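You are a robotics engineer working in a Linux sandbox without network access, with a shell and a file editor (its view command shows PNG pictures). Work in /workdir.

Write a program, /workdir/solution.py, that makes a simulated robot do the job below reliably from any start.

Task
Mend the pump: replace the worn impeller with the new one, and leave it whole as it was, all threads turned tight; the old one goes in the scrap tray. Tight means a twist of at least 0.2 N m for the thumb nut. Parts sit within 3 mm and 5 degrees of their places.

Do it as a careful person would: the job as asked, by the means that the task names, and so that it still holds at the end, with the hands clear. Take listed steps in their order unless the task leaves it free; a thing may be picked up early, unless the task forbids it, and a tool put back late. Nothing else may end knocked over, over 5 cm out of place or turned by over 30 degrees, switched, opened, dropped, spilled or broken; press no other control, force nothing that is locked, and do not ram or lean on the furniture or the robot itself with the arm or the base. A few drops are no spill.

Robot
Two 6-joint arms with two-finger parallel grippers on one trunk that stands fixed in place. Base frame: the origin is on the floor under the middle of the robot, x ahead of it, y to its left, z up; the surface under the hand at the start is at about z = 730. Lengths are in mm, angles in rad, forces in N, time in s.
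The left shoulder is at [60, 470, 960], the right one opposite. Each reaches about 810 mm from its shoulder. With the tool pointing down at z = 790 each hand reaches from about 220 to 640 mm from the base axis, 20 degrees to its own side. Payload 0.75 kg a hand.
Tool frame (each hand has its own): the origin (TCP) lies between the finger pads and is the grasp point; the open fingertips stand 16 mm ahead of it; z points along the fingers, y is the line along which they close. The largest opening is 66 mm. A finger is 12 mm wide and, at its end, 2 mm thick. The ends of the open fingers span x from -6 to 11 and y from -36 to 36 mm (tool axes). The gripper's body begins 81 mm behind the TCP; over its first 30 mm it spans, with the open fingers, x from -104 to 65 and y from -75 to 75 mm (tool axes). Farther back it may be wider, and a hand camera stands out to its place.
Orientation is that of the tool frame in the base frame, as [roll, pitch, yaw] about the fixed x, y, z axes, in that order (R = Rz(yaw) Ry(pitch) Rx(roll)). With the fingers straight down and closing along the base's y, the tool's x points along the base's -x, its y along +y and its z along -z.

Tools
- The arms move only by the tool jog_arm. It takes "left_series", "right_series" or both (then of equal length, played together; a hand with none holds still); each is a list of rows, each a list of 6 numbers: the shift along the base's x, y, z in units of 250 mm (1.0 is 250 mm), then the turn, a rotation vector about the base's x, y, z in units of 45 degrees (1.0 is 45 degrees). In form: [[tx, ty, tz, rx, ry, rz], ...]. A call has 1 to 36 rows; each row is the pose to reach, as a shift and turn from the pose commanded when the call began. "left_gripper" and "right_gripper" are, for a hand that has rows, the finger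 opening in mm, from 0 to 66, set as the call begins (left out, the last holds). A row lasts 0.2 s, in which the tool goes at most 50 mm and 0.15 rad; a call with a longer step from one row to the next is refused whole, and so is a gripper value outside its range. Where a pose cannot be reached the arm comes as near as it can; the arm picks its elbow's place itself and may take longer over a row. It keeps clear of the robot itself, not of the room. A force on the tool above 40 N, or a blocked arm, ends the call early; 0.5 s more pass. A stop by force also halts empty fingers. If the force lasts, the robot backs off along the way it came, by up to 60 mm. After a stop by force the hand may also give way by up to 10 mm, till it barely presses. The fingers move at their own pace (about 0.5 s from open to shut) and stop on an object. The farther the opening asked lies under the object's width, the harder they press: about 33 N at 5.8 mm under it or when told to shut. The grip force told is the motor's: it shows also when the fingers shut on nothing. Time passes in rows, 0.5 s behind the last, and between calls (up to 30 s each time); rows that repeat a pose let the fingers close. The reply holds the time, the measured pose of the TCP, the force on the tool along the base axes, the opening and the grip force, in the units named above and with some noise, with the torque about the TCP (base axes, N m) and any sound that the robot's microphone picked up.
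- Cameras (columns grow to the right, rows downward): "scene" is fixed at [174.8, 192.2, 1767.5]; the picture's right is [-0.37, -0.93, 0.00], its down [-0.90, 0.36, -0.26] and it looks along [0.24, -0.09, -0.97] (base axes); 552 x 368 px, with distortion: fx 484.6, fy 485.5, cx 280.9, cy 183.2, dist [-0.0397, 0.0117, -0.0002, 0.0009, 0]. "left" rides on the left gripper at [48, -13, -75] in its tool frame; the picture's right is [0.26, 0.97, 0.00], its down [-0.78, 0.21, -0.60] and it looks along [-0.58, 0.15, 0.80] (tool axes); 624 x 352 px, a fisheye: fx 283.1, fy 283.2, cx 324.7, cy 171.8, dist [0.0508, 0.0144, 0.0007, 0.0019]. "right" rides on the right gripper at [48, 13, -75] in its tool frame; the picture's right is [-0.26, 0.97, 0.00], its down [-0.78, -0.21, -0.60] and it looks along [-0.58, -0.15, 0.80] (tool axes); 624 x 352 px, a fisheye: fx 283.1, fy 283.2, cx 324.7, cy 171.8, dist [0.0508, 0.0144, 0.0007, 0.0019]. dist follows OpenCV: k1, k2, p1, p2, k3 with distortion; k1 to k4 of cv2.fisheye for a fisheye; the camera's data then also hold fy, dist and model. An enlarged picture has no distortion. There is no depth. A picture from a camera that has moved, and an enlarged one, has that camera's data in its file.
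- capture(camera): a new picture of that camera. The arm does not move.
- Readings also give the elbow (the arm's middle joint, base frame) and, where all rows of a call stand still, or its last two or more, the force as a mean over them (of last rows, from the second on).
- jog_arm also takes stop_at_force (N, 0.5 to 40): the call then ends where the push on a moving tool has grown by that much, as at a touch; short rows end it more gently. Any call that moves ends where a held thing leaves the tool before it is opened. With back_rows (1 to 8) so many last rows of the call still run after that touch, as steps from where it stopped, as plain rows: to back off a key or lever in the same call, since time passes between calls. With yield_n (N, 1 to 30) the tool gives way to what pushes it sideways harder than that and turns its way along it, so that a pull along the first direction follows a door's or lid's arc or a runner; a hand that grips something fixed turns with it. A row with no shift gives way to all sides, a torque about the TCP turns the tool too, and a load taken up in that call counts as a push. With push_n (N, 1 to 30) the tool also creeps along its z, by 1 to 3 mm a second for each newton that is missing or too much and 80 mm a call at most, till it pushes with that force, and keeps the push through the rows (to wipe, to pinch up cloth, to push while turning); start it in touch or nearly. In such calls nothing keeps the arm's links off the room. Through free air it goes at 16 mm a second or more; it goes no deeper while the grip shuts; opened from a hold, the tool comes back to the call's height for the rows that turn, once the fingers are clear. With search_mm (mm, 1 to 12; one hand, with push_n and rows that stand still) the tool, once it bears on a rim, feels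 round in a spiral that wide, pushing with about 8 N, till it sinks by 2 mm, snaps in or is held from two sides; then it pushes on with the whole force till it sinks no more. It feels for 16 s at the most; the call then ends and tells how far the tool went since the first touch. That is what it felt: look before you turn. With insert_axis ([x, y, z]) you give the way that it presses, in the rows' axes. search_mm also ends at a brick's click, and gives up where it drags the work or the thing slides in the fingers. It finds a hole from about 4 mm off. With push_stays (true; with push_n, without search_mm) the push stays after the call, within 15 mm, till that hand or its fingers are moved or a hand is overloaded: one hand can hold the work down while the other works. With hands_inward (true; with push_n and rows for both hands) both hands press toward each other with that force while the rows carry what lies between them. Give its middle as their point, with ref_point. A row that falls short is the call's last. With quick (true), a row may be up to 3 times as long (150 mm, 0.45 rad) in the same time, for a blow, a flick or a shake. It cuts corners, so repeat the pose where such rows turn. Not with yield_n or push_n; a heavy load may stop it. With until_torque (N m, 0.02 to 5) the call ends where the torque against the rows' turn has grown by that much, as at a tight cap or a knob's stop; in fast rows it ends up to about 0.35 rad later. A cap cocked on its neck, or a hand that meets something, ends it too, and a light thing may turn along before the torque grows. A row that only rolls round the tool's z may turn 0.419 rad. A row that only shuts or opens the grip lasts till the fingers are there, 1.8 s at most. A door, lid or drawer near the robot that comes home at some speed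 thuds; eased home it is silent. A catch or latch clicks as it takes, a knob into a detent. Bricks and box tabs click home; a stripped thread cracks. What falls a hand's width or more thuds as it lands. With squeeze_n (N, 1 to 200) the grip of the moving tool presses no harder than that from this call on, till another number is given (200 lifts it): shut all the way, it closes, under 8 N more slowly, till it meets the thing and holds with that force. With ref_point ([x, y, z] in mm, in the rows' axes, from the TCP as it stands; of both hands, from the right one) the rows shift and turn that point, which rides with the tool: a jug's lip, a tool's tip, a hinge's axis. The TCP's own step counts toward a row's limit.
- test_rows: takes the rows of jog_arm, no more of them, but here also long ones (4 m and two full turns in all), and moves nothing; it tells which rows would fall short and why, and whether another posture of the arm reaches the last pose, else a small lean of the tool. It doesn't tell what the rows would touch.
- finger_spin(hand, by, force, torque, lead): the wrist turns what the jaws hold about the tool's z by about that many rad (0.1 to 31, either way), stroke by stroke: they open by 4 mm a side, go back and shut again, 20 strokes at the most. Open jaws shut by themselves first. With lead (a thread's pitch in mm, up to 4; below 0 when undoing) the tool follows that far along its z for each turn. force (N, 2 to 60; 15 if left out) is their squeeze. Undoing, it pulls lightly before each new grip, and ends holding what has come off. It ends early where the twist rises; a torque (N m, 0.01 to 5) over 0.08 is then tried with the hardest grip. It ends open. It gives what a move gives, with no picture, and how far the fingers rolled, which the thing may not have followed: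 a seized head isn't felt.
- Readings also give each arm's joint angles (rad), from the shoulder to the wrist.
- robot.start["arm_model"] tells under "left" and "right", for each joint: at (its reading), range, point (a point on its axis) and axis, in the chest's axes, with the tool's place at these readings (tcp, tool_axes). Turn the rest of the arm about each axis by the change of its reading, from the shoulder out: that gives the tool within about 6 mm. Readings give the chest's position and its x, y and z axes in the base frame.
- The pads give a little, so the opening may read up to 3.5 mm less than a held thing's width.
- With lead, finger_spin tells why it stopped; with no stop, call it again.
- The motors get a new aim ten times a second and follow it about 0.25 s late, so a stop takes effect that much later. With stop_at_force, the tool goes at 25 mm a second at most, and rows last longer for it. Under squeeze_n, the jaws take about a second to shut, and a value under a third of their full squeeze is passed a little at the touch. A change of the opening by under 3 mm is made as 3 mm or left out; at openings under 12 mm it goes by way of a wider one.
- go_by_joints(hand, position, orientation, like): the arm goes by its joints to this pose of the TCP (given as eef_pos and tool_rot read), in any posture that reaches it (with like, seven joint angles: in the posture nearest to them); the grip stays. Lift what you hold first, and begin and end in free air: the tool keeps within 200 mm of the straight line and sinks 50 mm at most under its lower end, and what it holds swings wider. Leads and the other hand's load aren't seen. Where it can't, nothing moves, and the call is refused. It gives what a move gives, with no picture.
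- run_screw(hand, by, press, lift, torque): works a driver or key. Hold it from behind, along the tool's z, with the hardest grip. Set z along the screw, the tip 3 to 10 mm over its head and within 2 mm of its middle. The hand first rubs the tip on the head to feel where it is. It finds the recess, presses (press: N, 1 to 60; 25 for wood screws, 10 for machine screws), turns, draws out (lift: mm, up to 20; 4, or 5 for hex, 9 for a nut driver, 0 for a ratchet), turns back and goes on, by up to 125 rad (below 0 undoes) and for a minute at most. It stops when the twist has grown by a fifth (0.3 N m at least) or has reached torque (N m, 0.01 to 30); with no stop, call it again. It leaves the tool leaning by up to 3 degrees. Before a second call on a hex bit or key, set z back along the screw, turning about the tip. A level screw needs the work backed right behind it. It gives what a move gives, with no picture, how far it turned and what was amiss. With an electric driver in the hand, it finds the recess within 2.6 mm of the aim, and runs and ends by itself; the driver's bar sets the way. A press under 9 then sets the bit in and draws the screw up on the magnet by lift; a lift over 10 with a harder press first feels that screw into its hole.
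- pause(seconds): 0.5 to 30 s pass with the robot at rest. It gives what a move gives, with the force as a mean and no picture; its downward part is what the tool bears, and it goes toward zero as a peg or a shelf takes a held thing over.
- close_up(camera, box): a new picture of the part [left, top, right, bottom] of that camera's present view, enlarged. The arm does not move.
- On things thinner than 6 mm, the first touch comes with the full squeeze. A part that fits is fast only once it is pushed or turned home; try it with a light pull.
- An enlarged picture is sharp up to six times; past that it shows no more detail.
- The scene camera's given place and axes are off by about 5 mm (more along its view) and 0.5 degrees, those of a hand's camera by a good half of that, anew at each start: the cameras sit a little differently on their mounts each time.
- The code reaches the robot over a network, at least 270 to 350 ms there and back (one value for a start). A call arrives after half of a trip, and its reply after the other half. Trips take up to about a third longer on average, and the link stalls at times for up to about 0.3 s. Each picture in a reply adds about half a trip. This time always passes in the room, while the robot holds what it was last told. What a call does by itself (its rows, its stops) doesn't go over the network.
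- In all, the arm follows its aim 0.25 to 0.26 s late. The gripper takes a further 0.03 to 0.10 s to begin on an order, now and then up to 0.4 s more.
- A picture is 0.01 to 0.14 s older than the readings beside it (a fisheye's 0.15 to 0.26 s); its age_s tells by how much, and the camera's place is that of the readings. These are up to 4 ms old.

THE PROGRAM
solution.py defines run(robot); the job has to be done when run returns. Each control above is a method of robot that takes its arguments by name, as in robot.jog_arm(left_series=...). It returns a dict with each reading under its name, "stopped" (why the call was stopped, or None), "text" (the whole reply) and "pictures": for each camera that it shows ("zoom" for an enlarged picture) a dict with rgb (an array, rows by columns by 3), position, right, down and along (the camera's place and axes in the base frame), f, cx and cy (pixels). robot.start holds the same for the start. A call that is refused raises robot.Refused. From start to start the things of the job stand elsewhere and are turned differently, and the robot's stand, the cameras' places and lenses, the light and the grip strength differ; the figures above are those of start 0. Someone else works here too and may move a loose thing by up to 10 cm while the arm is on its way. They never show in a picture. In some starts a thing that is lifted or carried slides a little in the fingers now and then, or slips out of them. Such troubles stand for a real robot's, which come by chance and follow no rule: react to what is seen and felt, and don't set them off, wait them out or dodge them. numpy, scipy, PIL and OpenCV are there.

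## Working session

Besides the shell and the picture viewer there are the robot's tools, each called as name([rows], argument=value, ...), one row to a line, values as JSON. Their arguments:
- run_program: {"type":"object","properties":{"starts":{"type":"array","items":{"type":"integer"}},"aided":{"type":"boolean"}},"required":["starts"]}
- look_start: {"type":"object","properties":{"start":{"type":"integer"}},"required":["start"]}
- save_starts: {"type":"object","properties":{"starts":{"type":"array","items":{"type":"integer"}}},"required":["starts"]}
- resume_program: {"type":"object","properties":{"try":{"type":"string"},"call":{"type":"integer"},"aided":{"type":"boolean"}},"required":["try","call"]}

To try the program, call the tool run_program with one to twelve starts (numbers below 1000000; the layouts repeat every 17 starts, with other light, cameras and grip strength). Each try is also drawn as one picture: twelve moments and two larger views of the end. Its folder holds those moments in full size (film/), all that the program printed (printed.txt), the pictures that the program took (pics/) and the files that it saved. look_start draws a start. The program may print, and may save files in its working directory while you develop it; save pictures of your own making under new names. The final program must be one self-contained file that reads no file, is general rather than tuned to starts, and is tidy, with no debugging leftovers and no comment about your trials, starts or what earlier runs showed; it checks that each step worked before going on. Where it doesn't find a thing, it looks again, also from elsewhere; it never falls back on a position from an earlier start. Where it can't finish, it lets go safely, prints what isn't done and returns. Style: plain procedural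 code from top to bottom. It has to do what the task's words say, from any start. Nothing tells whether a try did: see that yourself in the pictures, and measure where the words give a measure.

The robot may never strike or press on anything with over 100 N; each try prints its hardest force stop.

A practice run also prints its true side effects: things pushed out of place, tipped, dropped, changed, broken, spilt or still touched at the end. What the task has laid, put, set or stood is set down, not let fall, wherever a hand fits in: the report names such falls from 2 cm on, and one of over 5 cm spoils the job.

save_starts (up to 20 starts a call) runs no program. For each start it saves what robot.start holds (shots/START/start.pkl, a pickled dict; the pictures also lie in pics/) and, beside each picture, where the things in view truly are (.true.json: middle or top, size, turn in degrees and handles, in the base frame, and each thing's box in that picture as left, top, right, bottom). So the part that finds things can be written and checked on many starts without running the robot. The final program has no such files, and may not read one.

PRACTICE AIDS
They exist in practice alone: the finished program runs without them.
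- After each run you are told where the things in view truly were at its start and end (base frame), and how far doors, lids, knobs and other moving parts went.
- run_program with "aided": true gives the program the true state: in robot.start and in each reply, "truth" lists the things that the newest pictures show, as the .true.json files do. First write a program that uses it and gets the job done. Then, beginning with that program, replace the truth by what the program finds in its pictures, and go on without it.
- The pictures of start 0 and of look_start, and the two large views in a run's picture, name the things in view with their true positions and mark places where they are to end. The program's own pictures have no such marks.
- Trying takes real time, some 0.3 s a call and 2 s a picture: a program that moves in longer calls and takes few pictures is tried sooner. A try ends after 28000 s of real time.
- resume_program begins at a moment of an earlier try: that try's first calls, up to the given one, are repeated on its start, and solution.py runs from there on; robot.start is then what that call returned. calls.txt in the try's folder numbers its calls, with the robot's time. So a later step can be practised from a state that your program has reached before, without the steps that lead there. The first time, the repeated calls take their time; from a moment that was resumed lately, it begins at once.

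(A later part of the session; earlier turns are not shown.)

View /workdir/v.png

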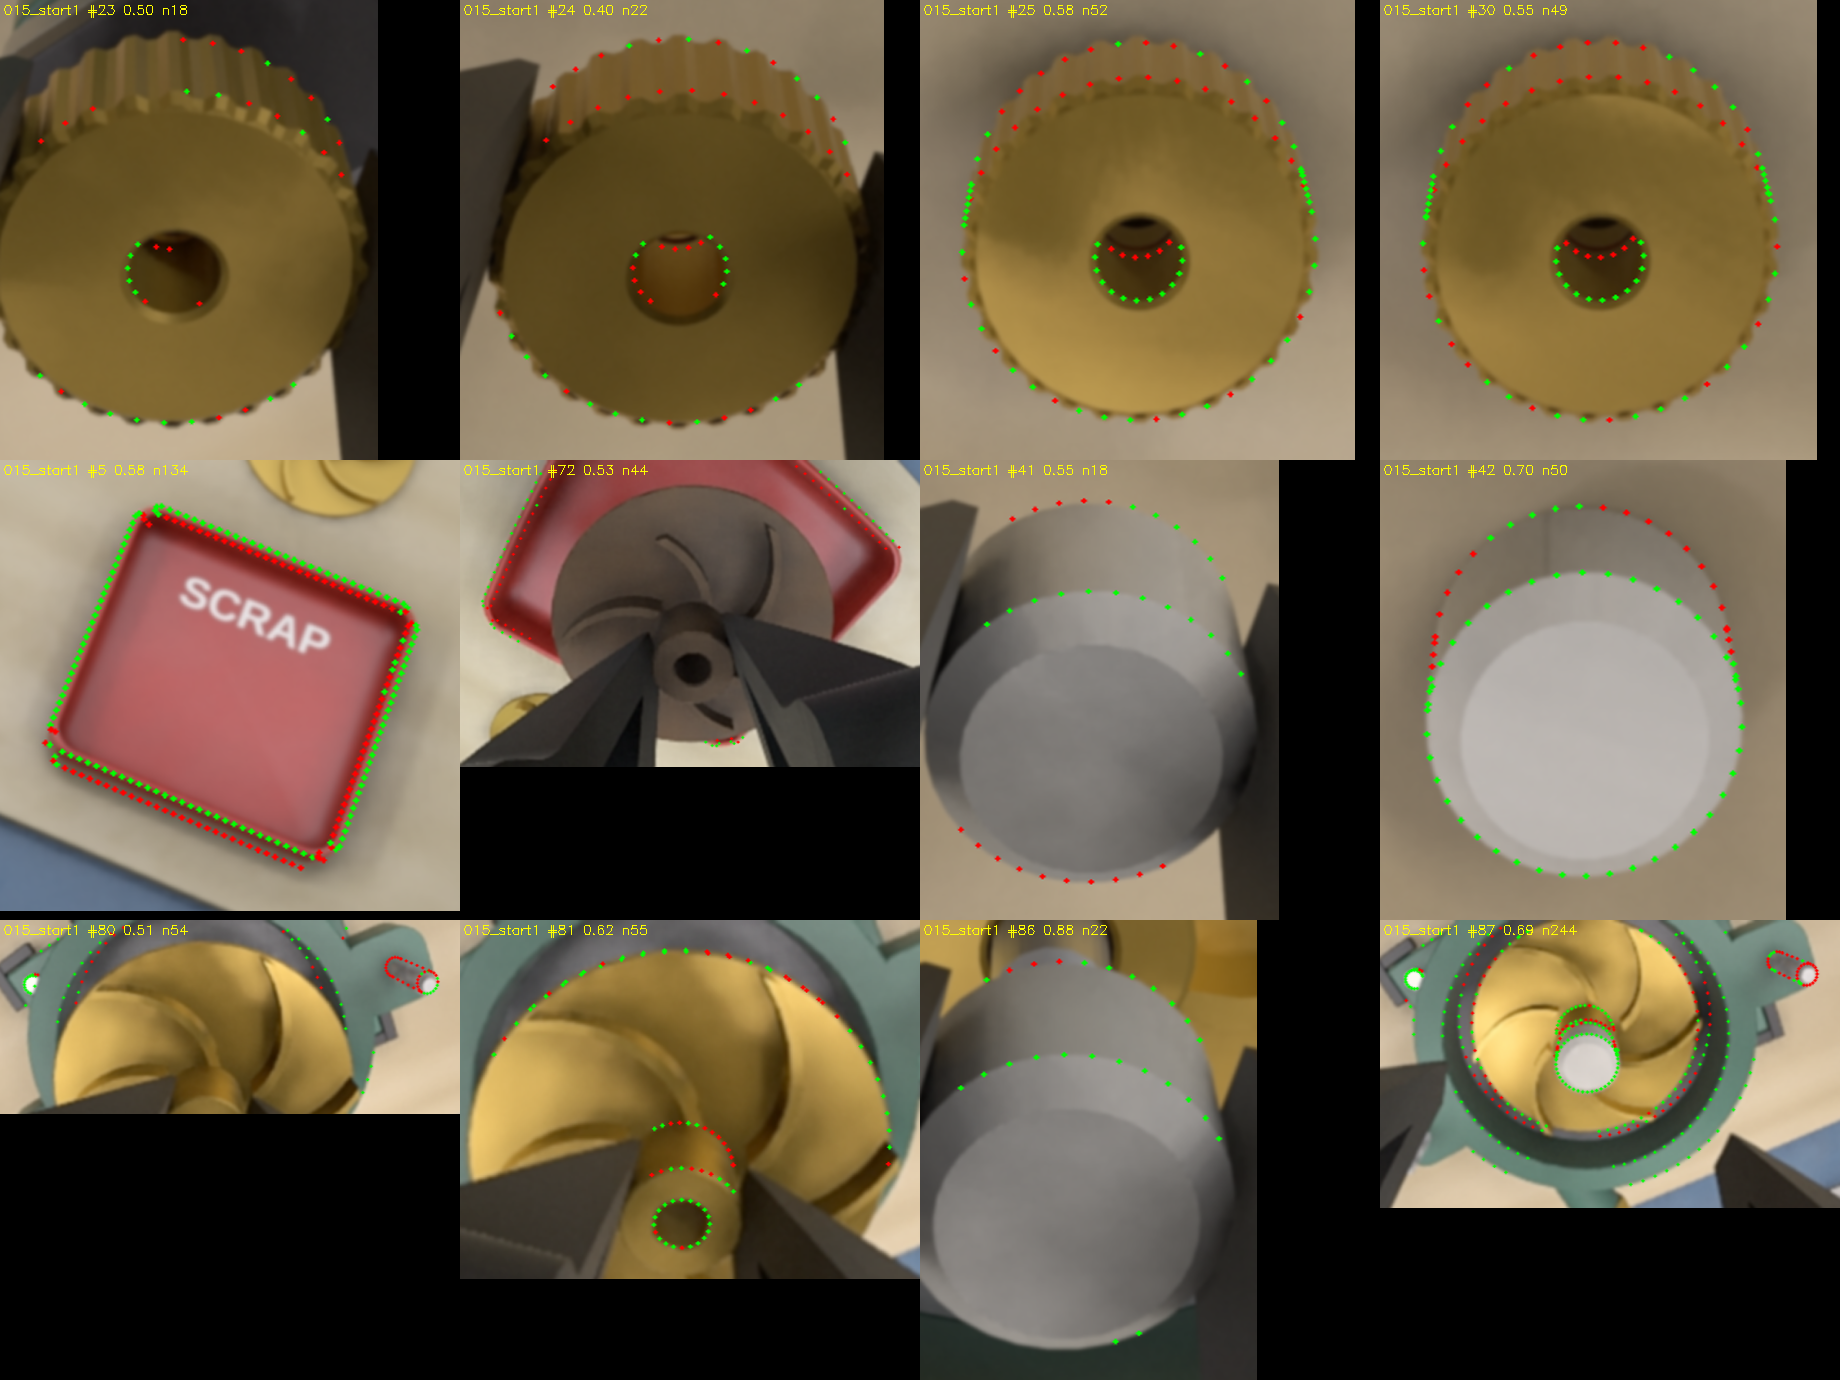

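```bash
cd /workdir; ls; wc -l src/*.py dev2/*.py; cat src/p1_geometry.py src/p2_solids.py src/p3_things.py
```

```text
dev
dev2
pics
runs
shots
solution.py
src
src_old1
start0
v.png
   79 src/p1_geometry.py
   88 src/p2_solids.py
  155 src/p3_things.py
  159 src/p4_vision.py
  212 src/p5_arms.py
  168 src/p6_looking.py
  294 src/p7_handling.py
   26 dev2/h1.py
   14 dev2/mont.py
   88 dev2/off.py
    8 dev2/ov.py
    8 dev2/t1.py
   16 dev2/t2.py
   21 dev2/t3.py
   16 dev2/t4.py
   11 dev2/t5.py
   17 dev2/t6.py
   13 dev2/t7.py
   13 dev2/t8.py
  119 dev2/wrap.py
   21 dev2/x1.py
   25 dev2/x2.py
   32 dev2/x3.py
   55 dev2/x4.py
   45 dev2/x5.py
   51 dev2/x6.py
   30 dev2/x7.py
 1784 total
"""Mends the coolant pump: opens it, swaps the impeller, and builds it up again.

Lengths are in mm and angles in rad. A pose is a 4 x 4 matrix. Things are found by fitting
the edges of simple solid models to the pictures; the same fits calibrate each arm.
"""
from types import SimpleNamespace as Record

import cv2
import numpy as np
from scipy.optimize import least_squares
from scipy.spatial import ConvexHull, cKDTree

UP = np.array([0.0, 0.0, 1.0])


# ---------------------------------------------------------------- poses

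def rotation(vector):
    return cv2.Rodrigues(np.array(vector, float))[0]


def rotation_vector(matrix):
    skew = np.array([matrix[2, 1] - matrix[1, 2], matrix[0, 2] - matrix[2, 0], matrix[1, 0] - matrix[0, 1]]) / 2
    return skew if np.trace(matrix) > 2.9999 else cv2.Rodrigues(np.array(matrix))[0].ravel()


def make_pose(position=(0, 0, 0), axes=np.eye(3)):
    pose = np.eye(4)
    pose[:3, :3], pose[:3, 3] = axes, position
    return pose


def upright(position, heading=0.0):
    return make_pose(position, rotation(heading * UP))


def heading_of(pose):
    return np.arctan2(pose[1, 0] - pose[0, 1], pose[0, 0] + pose[1, 1])


def inverse(pose):
    return make_pose(-pose[:3, 3] @ pose[:3, :3], pose[:3, :3].T)


def carried(pose, points):
    return np.asarray(points, float) @ pose[:3, :3].T + pose[:3, 3]


def nudged(pose, change):
    """The pose shifted by change[:3] and turned about its own origin by change[3:]."""
    return make_pose(pose[:3, 3] + change[:3], rotation(change[3:]) @ pose[:3, :3])


def raised(pose, height):
    return make_pose(pose[:3, 3] + height * UP, pose[:3, :3])


def difference(goal, pose):
    """The change that nudges pose into goal."""
    return np.r_[goal[:3, 3] - pose[:3, 3], rotation_vector(goal[:3, :3] @ pose[:3, :3].T)]


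def length(vectors):
    return np.linalg.norm(vectors, axis=-1)


def unit(vectors):
    return vectors / (length(vectors)[..., None] + 1e-12)


def wrapped(angle):
    return (angle + np.pi) % (2 * np.pi) - np.pi


def circle(radius, count, first=0.0):
    angles = first + np.arange(count) * 2 * np.pi / count
    return radius * np.c_[np.cos(angles), np.sin(angles)]


# ---------------------------------------------------------------- solids and rays

def tube(radius, low, high, colour, hole=0.0, at=(0, 0), edges=True):
    return Record(planes=None, radius=radius, low=low, high=high, hole=hole, at=np.array(at, float),
                  colour=colour, edges=edges)


def hull(points, colour=None):
    """A convex solid. One without a colour only hides what lies behind it."""
    planes = np.unique(ConvexHull(points).equations.round(5), axis=0)
    return Record(planes=planes, colour=colour, edges=False)


def box(x, y, z, colour=None, edges=True):
    solid = hull([(a, b, c) for a in x for b in y for c in z], colour)
    solid.corners = np.array([(x[0], y[0]), (x[1], y[0]), (x[1], y[1]), (x[0], y[1])], float)
    solid.low, solid.high, solid.edges = z[0], z[1], edges and colour is not None
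    return solid


def first_hit(solid, eye, rays):
    """How far each ray goes till it meets the solid, and whether it meets a level face."""
    with np.errstate(all="ignore"):
        if solid.planes is not None:
            slope = rays @ solid.planes[:, :3].T
            reach = -(solid.planes[:, :3] @ eye + solid.planes[:, 3]) / slope
            entries = np.where(slope < 0, reach, -np.inf)
            enter, leave = entries.max(1), np.where(slope >= 0, reach, np.inf).min(1)
            level = np.abs(solid.planes[entries.argmax(1), 2]) > 0.9
        else:
            offset = eye[:2] - solid.at
            square, along = (rays[:, :2] ** 2).sum(1), rays[:, :2] @ offset
            outer, inner = (np.sqrt(along ** 2 - square * (offset @ offset - radius ** 2))
                            for radius in (solid.radius, solid.hole))
            faces = np.array([solid.low - eye[2], solid.high - eye[2]])[:, None] / rays[:, 2]
            enter = np.maximum(faces.min(0), (-along - outer) / square)
            leave = np.minimum(faces.max(0), (-along + outer) / square)
            enter = np.where(np.abs(enter * square + along) < inner, (-along + inner) / square, enter)
            level = enter == faces.min(0)
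        return np.where((enter < leave) & (enter > 0), enter, np.inf), level


def cast(things, eye, rays):
    """The distance and the expected colour along each ray; NaN where the colour is unknown."""
    nearest, colours = np.full(len(rays), np.inf), np.full((len(rays), 3), np.nan)
    for thing in things:
        local_eye, local_rays = carried(inverse(thing.pose), eye), rays @ thing.pose[:3, :3]
        for solid in thing.solids:
            distance, level = first_hit(solid, local_eye, local_rays)
            closer = distance < nearest
            nearest[closer] = distance[closer]
            colours[closer] = np.outer(np.where(level[closer], 1.0, 0.6), solid.colour or [np.nan] * 3)
    return nearest, colours


def line_points(start, end, count):
    """Rows of a point on the line and the line's direction."""
    start, end = np.array(start, float), np.array(end, float)
    points = start + np.outer((np.arange(count) + 0.5) / count, end - start)
    return np.c_[points, np.tile(unit(end - start), (count, 1))]


def outline(solids, eye):
    """Rows of point and direction on all edges of the solids, and on their flanks as seen from the eye."""
    rows = []
    for solid in (solid for solid in solids if solid.edges):
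        if solid.planes is not None:
            for start, end in zip(solid.corners, np.roll(solid.corners, -1, 0)):
                count = int(np.clip(length(end - start) / 3, 2, 30))
                rows += [line_points([*start, z], [*end, z], count) for z in (solid.low, solid.high)]
            continue
        rims = [(solid.radius, solid.high), (solid.hole, solid.high)]
        if solid.high - solid.low > 0.5:
            rims += [(solid.radius, solid.low), (solid.hole, solid.low)]
        for radius, z in rims:
            if radius:
                ring = circle(1, 4 if radius < 2.5 else 20 if radius < 7 else 40 if radius < 22 else 72)
                level = np.ones(len(ring))
                rows.append(np.c_[solid.at + radius * ring, z * level, -ring[:, 1], ring[:, 0], 0 * level])
        view = eye[:2] - solid.at
        if length(view) > 1.05 * solid.radius and solid.high - solid.low > 5:
            for side in (1, -1):
                angle = np.arctan2(view[1], view[0]) + side * np.arccos(solid.radius / length(view))
                flank = solid.at + circle(solid.radius, 1, angle)[0]
                rows.append(line_points([*flank, solid.low], [*flank, solid.high], 6))
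    return np.vstack(rows)


# ---------------------------------------------------------------- the things of the job

WOOD, GREEN, BRASS, GREY = (205, 175, 125), (45, 85, 68), (215, 160, 45), (180, 178, 180)
DARK, STEEL, MESH, RED, BROWN = (55, 53, 55), (225, 222, 218), (150, 148, 142), (165, 40, 38), (105, 68, 45)
BOARD_TOP = 742.0
STUD_SPACING = 66.0
STUD_TOP = 120.0
SHAFT_TOP = 108.0
THREAD_LENGTH = 6.0


def make_thing(name, solids, radius, face, headings=1):
    """A thing's origin is the middle of its foot, and face the height of what shows most from above.

    headings says at how many turns, within half a circle, it has to be looked for.
    """
    return Record(name=name, solids=solids, radius=radius, face=face, headings=headings, pose=None, seated=False)


def make_part(thing, seat, entry, width, pinch, seated=True):
    """A part of the pump: its foot meets its guide at the height entry; it is gripped at the height pinch."""
    return Record(**{**vars(thing), "seated": seated}, seat=make_pose(seat), entry=entry, width=width, pinch=pinch)


def make_pump():
    solids = [box((-59.6, 59.6), (-79.5, 79.5), (0, 8.3), GREEN), tube(50, 8, 75, GREEN, edges=False),
              tube(55.8, 74, 98, GREEN, 46.2), tube(46.2, 74, 76, GREY, edges=False), tube(4, 76, SHAFT_TOP, STEEL),
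              box((-68, -30), (-27, 27), (18, 62)), box((30, 82), (-44, -16), (74, 102))]
    for side in (1, -1):
        solids += [box((-12, 12), (side * 50, side * 78), (84, 98), GREEN, False),
                   tube(3, 98, STUD_TOP - 0.4, STEEL, at=(0, side * STUD_SPACING))]
        for end in (1, -1):
            solids += [tube(4.7, 8.3, 11.8, STEEL, at=(end * 48, side * 68)),
                       box((end * 43, end * 68), (side * 80.5, side * 88), (0, 12)),
                       box((end * 60.5, end * 68), (side * 62, side * 88), (0, 12))]
    return make_thing("pump", solids, 75, 110, 8)


def make_impeller(name, colour, seated):
    solids = [tube(40, 0, 3, colour, 4.5), tube(10, 3, 22, colour, 4.5)]
    return make_part(make_thing(name, solids, 44, 5), (0, 0, 78), SHAFT_TOP, 20, 18.5, seated)


def make_cap():
    solids = [tube(9.05, 0, 12, STEEL), tube(7, 12, 14, STEEL, edges=False)]
    return make_part(make_thing("hub cap", solids, 12, 12), (0, 0, 100), SHAFT_TOP, 18, 8)


def make_cover():
    solids = [tube(55.9, 0, 5.8, GREY, 15.1), tube(21.8, 5.8, 24, GREY, 15.1)]
    for side in (1, -1):
        solids += [box((-10.9, 10.9), (side * 53, side * 77.8), (0, 5.8), GREY)]
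    return make_part(make_thing("cover", solids, 62, 6, 12), (0, 0, 98), STUD_TOP, 44, 16)


def make_strainer():
    solids = [tube(26.9, 4, 32.7, DARK), tube(25.6, 4, 34, DARK, edges=False),
              box((-10.9, 10.9), (-77.8, 77.8), (0, 4), DARK)]
    for spot in [(0, 0), *circle(7, 6, np.radians(30)), *circle(13.5, 12), *circle(20, 18, np.radians(10))]:
        solids.append(tube(2.04, 34, 34.1, MESH, at=spot))
    return make_part(make_thing("strainer", solids, 58, 20, 12), (0, 0, 104), STUD_TOP, 54, 20)


def make_nut(name, side):
    solids = [tube(12.7, 7, 15.4, BRASS, 3.15), tube(12, 15.4, 16, BRASS, 3.15, edges=False),
              tube(7, 0, 7, BRASS, edges=False)]
    return make_part(make_thing(name, solids, 15, 16), (0, side * STUD_SPACING, 108), STUD_TOP, 26, 11.5)


def make_tray():
    solids = [box((-61, 61), (-56, 56), (0, 4), RED, False)]
    for side in (1, -1):
        solids += [box((-58, 58), (side * 56, side * 60), (0, 25), RED), box((side * 61, side * 65), (-53, 53), (0, 25), RED)]
    return make_thing("scrap tray", solids, 75, 20, 8)


def make_fingers(width):
    solids = []
    for side in (1, -1):
        corners = [(-4, -1, 18), (11, -1, 18), (-4, 4, 18), (11, 4, 18), (-32, 4, -70), (28, 4, -70),
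                   (-32, 36, -50), (28, 36, -50), (-32, 50, -80), (40, 50, -80), (40, 50, -45)]
        solids.append(hull([(x, side * (width / 2 + y), z) for x, y, z in corners]))
    return make_thing("fingers", solids, 0, 0)


def finger_edges(view, fingers, others):
    """The outline of the wide open fingers, which stand dark against what is behind them."""
    lines = [((9.1, 35.86, 14), (17.1, 53.06, -26), 14), ((-1.8, 33.15, 14), (-17.25, 37.45, -29), 14),
             ((7.15, 33, 16), (0.45, 33, 16), 8)]
    rows = np.vstack([line_points(np.multiply(start, side), np.multiply(end, side), count)
                      for side in ((1, 1, 1), (1, -1, 1)) for start, end, count in lines])
    inside = np.c_[np.full(len(rows), 3), 37 * np.sign(rows[:, 1]), np.zeros(len(rows))]
    pixels, ahead, inside = (project(view, carried(fingers.pose, points))
                             for points in (rows[:, :3], rows[:, :3] + 0.1 * rows[:, 3:], inside))
    normals = unit(ahead - pixels) @ [[0, -1], [1, 0]]
    normals *= np.sign(((pixels - inside) * normals).sum(1))[:, None]
    return Record(points=rows[:, :3], normals=normals, steps=np.tile([1.0, 0, 0], (len(rows), 1)))


def make_bench(robot):
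    """The arms and all things of the job, as they are before it."""
    ground = make_thing("board", [box((-2000, 2000), (-2000, 2000), (-12, 0), WOOD, False)], 0, 0)
    ground.pose = upright(BOARD_TOP * UP)
    bench = Record(robot=robot, left=make_arm(robot, "left"), right=make_arm(robot, "right"), ground=ground,
                   pump=make_pump(), tray=make_tray(), cap=make_cap(), cover=make_cover(), strainer=make_strainer(),
                   worn=make_impeller("worn impeller", BROWN, True), new=make_impeller("new impeller", BRASS, False),
                   nuts=[make_nut("right thumb nut", -1), make_nut("left thumb nut", 1)])
    bench.parts = [bench.worn, bench.new, bench.cap, bench.cover, bench.strainer, *bench.nuts]
    return bench


def shifted_solid(solid, offset):
    moved = Record(**vars(solid))
    moved.low, moved.high = solid.low + offset[2], solid.high + offset[2]
    if solid.planes is None:
        moved.at = solid.at + offset[:2]
    else:
        moved.corners = solid.corners + offset[:2]
        moved.planes = np.c_[solid.planes[:, :3], solid.planes[:, 3] - solid.planes[:, :3] @ offset]
    return moved


def assembly(bench, but=None):
    """The pump with the parts that now sit on it, as one thing."""
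    solids = bench.pump.solids + [shifted_solid(solid, part.seat[:3, 3]) for part in bench.parts
                                  if part.seated and part is not but for solid in part.solids]
    return Record(**{**vars(bench.pump), "solids": solids})


def others(bench, thing):
    """All things with a known place but this one."""
    loose = [other for other in [bench.tray, *bench.parts] if not other.seated]
    whole = [] if thing.name == "pump" else [assembly(bench, thing)]
    return [other for other in whole + loose if other.pose is not None and other.name != thing.name]


def put_pump(bench, pose):
    bench.pump.pose = pose
    for part in bench.parts:
        if part.seated:
            part.pose = pose @ part.seat


def top_points(thing):
    """Points round the top of each of the thing's solids."""
    rows = []
    for solid in thing.solids:
        if solid.planes is None:
            ring = solid.at + circle(solid.radius, 2 + int(solid.radius / 2))
        else:
            ring = np.linspace(solid.corners, np.roll(solid.corners, 1, 0), 8, endpoint=False).reshape(-1, 2)
        rows.append(np.c_[ring, np.full(len(ring), solid.high)])
    return carried(thing.pose, np.vstack(rows))
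```

```bash
cd /workdir; cat src/p4_vision.py src/p5_arms.py
```

```text
# ---------------------------------------------------------------- pictures

TONE_MIX = np.array([[0.33, 0.33, 0.33], [0.9, 0, -0.9], [-0.75, 1.5, -0.75]])


def tone(colours):
    """Brightness and two hues, on a scale on which differences hardly depend on the light."""
    return np.log(colours + 20.0) @ TONE_MIX.T


def given_pose(picture):
    left, _, right = np.linalg.svd(np.array([picture["right"], picture["down"], picture["along"]]).T)
    return make_pose(picture["position"], left @ right)


def make_view(picture, pose, hiding=()):
    """A picture with its lens, the camera's pose and the things known to stand in the way."""
    grain = 1 if picture.get("model") else 2
    image = cv2.GaussianBlur(picture["rgb"].astype(np.float32), (0, 0), 0.7 * grain)
    return Record(image=image, grain=grain, pose=pose, hiding=list(hiding), model=picture.get("model"),
                  focal=np.array([picture["f"], picture.get("fy", picture["f"])]),
                  middle=np.array([picture["cx"], picture["cy"]]), lens=np.array(picture.get("dist", [0.0] * 5)))


def project(view, points):
    local = carried(inverse(view.pose), points)
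    if view.model == "fisheye":
        angle = np.arctan2(length(local[..., :2]), local[..., 2])
        flat = unit(local[..., :2]) * (angle * np.polyval([*view.lens[::-1], 1], angle ** 2))[..., None]
    else:
        flat = local[..., :2] / np.maximum(local[..., 2:], 1.0)
        square = np.minimum((flat ** 2).sum(-1, keepdims=True), 1.0)
        flat = flat * (1 + square * (view.lens[0] + square * view.lens[1]))
    return flat * view.focal + view.middle


def in_picture(view, pixels, margin=4):
    return ((pixels > margin) & (pixels < np.array(view.image.shape[1::-1]) - 1 - margin)).all(-1)


def sample(image, pixels):
    return cv2.remap(image, pixels.astype(np.float32), None, cv2.INTER_LINEAR, borderMode=cv2.BORDER_REPLICATE)


def visible_edges(view, thing, others):
    """The thing's edge points that should show, each with its normal in the picture and its step in tone."""
    eye = view.pose[:3, 3]
    rows = outline(thing.solids, carried(inverse(thing.pose), eye))
    points, directions = carried(thing.pose, rows[:, :3]), rows[:, 3:] @ thing.pose[:3, :3].T
    pixels = project(view, points)
    normals = unit(project(view, points + 0.1 * directions) - pixels) @ [[0, -1], [1, 0]]
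    aside = unit(np.cross(points - eye, directions))
    aside *= np.sign(((project(view, points + 0.1 * aside) - pixels) * normals).sum(1))[:, None]
    aside *= (1.5 * view.grain / view.focal[0] * length(points - eye))[:, None]
    rays = unit(np.vstack([points, points - aside, points + aside]) - eye)
    distance, colours = cast([thing, *others, *view.hiding], eye, rays)
    _, before, after = np.split(tone(colours), 3)
    keep = (in_picture(view, pixels) & (distance[:len(points)] > length(points - eye) - 3)
            & (length(after - before) > 0.3) & (length(np.cross(unit(points - eye), directions)) > 0.2))
    return Record(points=rows[keep, :3], normals=normals[keep], steps=(after - before)[keep])


def likeness(seen, expected):
    """From 0 to 1: how well steps in tone agree with the expected ones."""
    along = np.clip((seen * unit(expected)).sum(-1), 0, None)
    return np.tanh(along ** 2 / (length(seen) + 1e-6) / (0.5 * length(expected)))


def match_edges(view, pixels, edges, reach):
    """For each edge point the likeliest edge in the picture along its normal, and the trust in it."""
    offsets = np.arange(-reach - 2, reach + 2.01, 0.5)
    profile = sample(view.image, pixels[:, None] + view.grain * offsets[:, None] * edges.normals[:, None])
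    tones = tone(profile)
    slope = length(profile[:, 4:-2] - profile[:, 2:-4])
    before, here, after = slope[:, :-2], slope[:, 1:-1], slope[:, 2:]
    offsets = offsets[4:-4]
    score = (likeness(tones[:, 7:-1] - tones[:, 1:-7], edges.steps[:, None])
             * ((here >= before) & (here > after)) * np.exp(-0.5 * (offsets / reach) ** 2))
    fine = offsets + 0.25 * np.clip((before - after) / np.minimum(before - 2 * here + after, -1e-6), -1, 1)
    best = np.arange(len(pixels)), score.argmax(1)
    return pixels + view.grain * fine[best][:, None] * edges.normals, np.where(score[best] > 0.15, score[best], 0)


def best_shift(view, pixels, edges, reach):
    """The shift of the whole outline in the picture at which it fits best."""
    span = view.grain * np.arange(-reach, reach + 0.01, 1.5)
    shifts = np.stack(np.meshgrid(span, span), -1).reshape(-1, 2)
    few = slice(None, None, len(pixels) // 300 + 1)
    before, after = (tone(sample(view.image, (pixels + side * view.grain * edges.normals)[few, None] + shifts))
                     for side in (-2, 2))
    return shifts[likeness(after - before, edges.steps[few, None]).mean(0).argmax()]


def fit(view, thing, others, spread, reach=12, find_edges=visible_edges):
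    """Fits the thing's pose to the view; spread says how far each of its six numbers may be off.

    Gives the pose, its covariance, and the count and share of the expected edge points that were found.
    """
    change, prior = np.zeros(6), np.diag(np.array(spread, float) ** -2)
    trial = Record(solids=thing.solids, pose=thing.pose)
    for stage, window in enumerate((6, 4, 2.5, 2) if reach else (3, 2)):
        edges = find_edges(view, trial, others)
        if len(edges.points) < 12:
            return Record(pose=thing.pose, share=0.0, count=0)
        pixels = project(view, carried(trial.pose, edges.points))
        if reach and stage == 0:
            pixels += best_shift(view, pixels, edges, reach)
        targets, trust = match_edges(view, pixels, edges, window)

        def misses(guess):
            shown = project(view, carried(nudged(thing.pose, guess), edges.points))
            return ((shown - targets) * edges.normals).sum(1) / view.grain

        for step in range(8):
            miss = misses(change)
            slopes = np.array([(misses(change + probe) - miss) / probe.max()
                               for probe in np.diag([0.01] * 3 + [1e-4] * 3)])
            scale = max(0.5, 2 * (window + reach * (stage == 0)) * 0.55 ** step)
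            weighted = slopes * trust / (1 + (miss / scale) ** 2) ** 2
            information = weighted @ slopes.T + prior
            change = change - np.linalg.solve(information, weighted @ miss + prior @ change)
        trial.pose = nudged(thing.pose, change)
    found = (trust > 0) & (np.abs(misses(change)) < 1)
    return Record(pose=trial.pose, covariance=np.linalg.inv(information), share=found.mean(), count=found.sum())


def look_alikes(view, thing, ground, radius, headings):
    """Poses within radius of the thing's own where the view has its colours, the likeliest first."""
    eye, centre = view.pose[:3, 3], thing.pose[:3, 3]
    cell, half = thing.radius / 14, 19
    tile = min(radius, 0.2 * length(eye - centre))
    span = half + int(tile / cell) + 1
    steps = np.arange(-span, span + 1) * cell
    grid = np.stack([*np.meshgrid(steps, steps), np.full((len(steps),) * 2, thing.face)], -1)
    inner = slice(span - half, span + half + 1)
    image = cv2.GaussianBlur(view.image, (0, 0), 0.4 * cell * view.focal[0] / length(eye - centre))
    count = int(np.ceil((radius - tile) / (2 * tile)))
    found = []
    for index in np.ndindex(2 * count + 1, 2 * count + 1):
        middle = centre + 2 * tile * np.array([index[0] - count, index[1] - count, 0])
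        pixels, rays = project(view, middle + grid), unit(middle + grid - eye)
        shown = in_picture(view, pixels, 0)
        shown &= np.isinf(cast(view.hiding, eye, rays.reshape(-1, 3))[0]).reshape(shown.shape)
        if shown.sum() < 600:
            continue
        real = tone(sample(image, pixels)).astype(np.float32)
        real[~shown] = np.median(real[shown], 0)
        for heading in headings:
            trial = Record(solids=thing.solids, pose=upright(middle, heading))
            model = tone(cast([trial, ground], eye, rays[inner, inner].reshape(-1, 3))[1])
            model = np.nan_to_num(model - np.nanmean(model, 0)).astype(np.float32)
            model = cv2.GaussianBlur(model.reshape(2 * half + 1, -1, 3), (0, 0), 0.7)
            contrast = cv2.matchTemplate(real, model, cv2.TM_CCOEFF) / ((model ** 2).sum() + 1e-6)
            score = cv2.matchTemplate(real, model, cv2.TM_CCOEFF_NORMED) * np.clip(2 * contrast, 0, 1)
            row, column = np.unravel_index(score.argmax(), score.shape)
            found.append((score.max(), upright(middle + [steps[column + half], steps[row + half], 0], heading)))
    return [pose for score, pose in sorted(found, key=lambda item: -item[0]) if score > 0.3]


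# ---------------------------------------------------------------- arms

JOINTS = [0, 1, 3, 4, 5, 6]
ROLL_LIMIT = 2.85
WRIST_TO_TCP = 200.0
EASY_REACH = 590.0
FULL_REACH = 603.0


def read_pose(reply, side):
    roll, pitch, yaw = reply[side + "_tool_rot"]
    return make_pose(reply[side + "_eef_pos"], rotation([0, 0, yaw]) @ rotation([0, pitch, 0]) @ rotation([roll, 0, 0]))


def make_arm(robot, side):
    """An arm's model and state. offsets, shift and mount are what calibration finds."""
    model, sign = robot.start["arm_model"][side], 1 if side == "left" else -1
    chest = np.array(robot.start["chest position"])
    left, _, right = np.linalg.svd(np.array(model["tool_axes"]).T)
    tool, camera = read_pose(robot.start, side), given_pose(robot.start["pictures"][side])
    mount = make_pose([48.2, -12.7 * sign, -74.6], tool[:3, :3].T @ camera[:3, :3])
    arm = Record(robot=robot, side=side, sign=sign, zero=np.array(model["at"])[JOINTS],
                 points=np.array(model["point"])[JOINTS] + chest, axes=unit(np.array(model["axis"])[JOINTS]),
                 home=make_pose(model["tcp"] + chest, left @ right), given_mount=mount, mount=mount,
                 camera_shift=camera[:3, 3] - (tool @ mount)[:3, 3], offsets=np.zeros(6), shift=np.zeros(3),
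                 trim=np.zeros(6), lens=robot.start["pictures"][side], calibrated=False, held=None, grasp=None)
    take_readings(arm, robot.start)
    arm.aim = arm.joints
    return arm


def forward(arm, joints):
    """The tool's pose at these joint angles, and its change with each of them."""
    pose, axes, points = np.eye(4), [], []
    for axis, point, angle in zip(arm.axes, arm.points, joints - arm.zero):
        axes.append(pose[:3, :3] @ axis)
        points.append(carried(pose, point))
        turn = rotation(axis * angle)
        pose = pose @ make_pose(point - turn @ point, turn)
    pose = pose @ arm.home
    return pose, np.c_[np.cross(axes, pose[:3, 3] - points), axes].T


def backward(arm, pose, joints):
    """The joint angles near the given ones that bring the tool nearest to the pose."""
    weights = np.array([1, 1, 1, 200, 200, 200])
    for _ in range(40):
        reached, slopes = forward(arm, joints)
        slopes = slopes * weights[:, None]
        step = np.linalg.solve(slopes.T @ slopes + np.eye(6), slopes.T @ (difference(pose, reached) * weights))
        joints = joints + step * min(1.0, 0.3 / (np.abs(step).max() + 1e-12))
        if np.abs(step).max() < 1e-5:
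            break
    return joints


def tool_pose(arm, joints=None):
    """Where the tool truly is at these joint readings, or at the present ones."""
    return make_pose(arm.shift) @ forward(arm, (arm.joints if joints is None else joints) + arm.offsets)[0]


def bearing(arm, position):
    away = position - arm.points[1] - arm.shift
    return np.arctan2(away[1], away[0])


def joints_for(arm, pose, near=None):
    """The joint readings at which the tool truly has the pose."""
    if near is None:
        outward = bearing(arm, pose[:3, 3])
        roll = wrapped(np.arctan2(-pose[1, 0], -pose[0, 0]) - outward)
        near = np.array([-arm.sign * outward, 0.4, 1.2, 0, 1.5, arm.sign * roll])
    return backward(arm, make_pose(-arm.shift) @ pose, near + arm.offsets) - arm.offsets


def hand_pose(position, heading, lean=0.0):
    """The tool pointing down, with the camera looking along heading and the fingers leant that way."""
    return make_pose(position, rotation(heading * UP) @ rotation([0, -lean, 0]) @ np.diag([-1.0, 1, -1]))


def needed_lean(arm, pose, reach):
    """How far the tool has to lean outward about its TCP for the wrist to be within reach."""
    for lean in np.arange(0, 0.7, 0.005):
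        if length(carried(leant(arm, pose, lean), -WRIST_TO_TCP * UP) - arm.shift - arm.points[1]) <= reach:
            break
    return lean


def leant(arm, pose, lean):
    outward = bearing(arm, pose[:3, 3])
    return nudged(pose, lean * np.array([0, 0, 0, np.sin(outward), -np.cos(outward), 0]))


def take_readings(arm, reply):
    side = arm.side
    arm.joints = backward(arm, read_pose(reply, side), np.array(reply[side + "_joint angles"])[JOINTS])
    arm.force, arm.torque = np.array(reply[side + "_ft_force"]), np.array(reply[side + "_torque"])
    arm.width, arm.squeeze = reply[side + "_grip_width"], reply[side + "_grip_force"]
    if arm.held:
        arm.held.pose = tool_pose(arm) @ arm.grasp


def lead(arm, joints, way=0.0):
    """How far the aim has to lie from the joints to bear their sag and to move them the given way."""
    reach = length((forward(arm, joints)[0][:3, 3] - arm.points[1])[:2])
    sag = np.array([0, -0.051 * reach, -6.5, 0, 0, 0])
    friction = np.array([2.3, 8 + 0.027 * reach, 5.5, 2.3, 4.5, 2.5])
    return arm.trim + (sag + way * friction) / 1000


def anchor(arm):
    """Sets the robot's aim to a known pose, at which the arm stays where it is."""
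    arm.aim = arm.joints + lead(arm, arm.joints)
    pose = forward(arm, arm.aim)[0]
    angles = [np.arctan2(pose[2, 1], pose[2, 2]), -np.arcsin(pose[2, 0]), np.arctan2(pose[1, 0], pose[0, 0])]
    take_readings(arm, arm.robot.go_by_joints(hand=arm.side, position=pose[:3, 3].tolist(),
                                              orientation=[float(angle) for angle in angles]))


def send(arm, changes, aim, opening=None):
    """One call whose rows are these changes of pose, and which ends at the aim."""
    orders = {arm.side + "_series": (np.array(changes) / ([250] * 3 + [np.pi / 4] * 3)).tolist()}
    if opening is not None:
        orders[arm.side + "_gripper"] = float(np.clip(opening, 0, 66))
    reply = arm.robot.jog_arm(**orders)
    take_readings(arm, reply)
    arm.aim = aim
    if reply["stopped"] or "out of reach" in reply["text"]:
        anchor(arm)
        raise RuntimeError("the %s arm fell short: %s" % (arm.side, reply["stopped"] or "out of reach"))


def play(arm, aims, opening=None):
    start, changes, turn = forward(arm, arm.aim)[0], [], np.zeros(3)
    for aim in aims:
        change = difference(forward(arm, aim)[0], start)
        turn = min((change[3:], change[3:] - 2 * np.pi * unit(change[3:])), key=lambda way: length(way - turn))
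        changes.append(np.r_[change[:3], turn])
    send(arm, changes, aims[-1], opening)


def follow(arm, path, opening=None):
    """Moves through joint readings, leading each joint by its sag and friction. Tells which way each last went."""
    aims, passed, way = [], arm.joints, np.zeros(6)
    for joints in path:
        moving = np.abs(joints - passed) > 0.0004
        way, passed = np.where(moving, np.sign(joints - passed), way), np.where(moving, joints, passed)
        aims.append(joints + lead(arm, joints, way))
    aims += [aims[-1], passed + lead(arm, passed)]
    rows = [arm.aim]
    for aim in aims:
        step = difference(forward(arm, aim)[0], forward(arm, rows[-1])[0])
        rows += list(np.linspace(rows[-1], aim, 2 + int(max(length(step[:3]) / 48, length(step[3:]) / 0.145)))[1:])
    for first in range(1, len(rows), 30):
        play(arm, rows[first:first + 30], opening)
    return way


def straight_path(arm, goal, step):
    """Joint readings that take the tool along a straight line to the goal, easing off at the end."""
    start, end = tool_pose(arm)[:3, 3], joints_for(arm, goal)
    turned = np.abs(end - arm.joints)
    rows = max(length(goal[:3, 3] - start) / step, (turned[0] + turned[3] + turned[5]) / 0.13, turned.max() / 0.1)
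    rows = int(np.ceil(rows + 1e-6))
    shares = np.arange(1, rows + 1) / rows
    if rows > 1 and step > 10:
        shares = np.r_[0.4 / rows, shares[:-1], 1 - 0.3 / rows, 1]
    path = []
    for share in shares:
        joints = arm.joints + share * (end - arm.joints)
        pose = make_pose(start + share * (goal[:3, 3] - start), tool_pose(arm, joints)[:3, :3])
        path.append(joints_for(arm, pose, joints))
    return path


def move(arm, goal, step=35.0, opening=None, free=True):
    """Moves the tool straight to the goal by step mm a row. In free air what it misses by trims the aim."""
    path = straight_path(arm, leant(arm, goal, needed_lean(arm, goal, FULL_REACH)), step)
    way = follow(arm, path, opening)
    if free:
        arm.trim += 0.2 * np.abs(way) * np.clip(path[-1] - arm.joints, -0.01, 0.01)


def settle(arm, goal, tolerance=0.6):
    """Brings the tool exactly to a goal close by, sparing the shoulder, whose friction is the largest."""
    weights, costs = np.array([1, 1, 0.6, 60, 60, 60]), np.diag([5.0, 200, 20, 5, 5, 5])
    for _ in range(4):
        miss = difference(goal, tool_pose(arm))
        if length(miss[:2]) < tolerance and abs(miss[2]) < 2 * tolerance and length(miss[3:]) < 0.012:
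            return
        slopes = forward(arm, arm.joints + arm.offsets)[1] * weights[:, None]
        step = np.linalg.solve(slopes.T @ slopes + costs ** 2, slopes.T @ (miss * weights))
        if abs(step[1]) < 0.0015:
            slopes[:, 1] = 0
            step = np.linalg.solve(slopes.T @ slopes + costs ** 2, slopes.T @ (miss * weights))
        target = arm.joints + step
        way = follow(arm, [target])
        arm.trim += 0.2 * np.abs(way) * np.clip(target - arm.joints, -0.004, 0.004)


def set_fingers(arm, opening, rows=3):
    send(arm, np.zeros((rows, 6)), arm.aim, opening)


def roll(arm, end, opening, pause):
    """Sets the fingers, waits pause rows for them, and turns the last joint alone to the angle end."""
    angle = end - arm.aim[5]
    axis = forward(arm, arm.aim)[1][3:, 5]
    shares = np.r_[np.zeros(pause), np.linspace(0, 1, int(abs(angle) / 0.41) + 2)[1:]]
    send(arm, np.outer(shares, np.r_[0, 0, 0, angle * axis]), np.r_[arm.aim[:5], end], opening)
```

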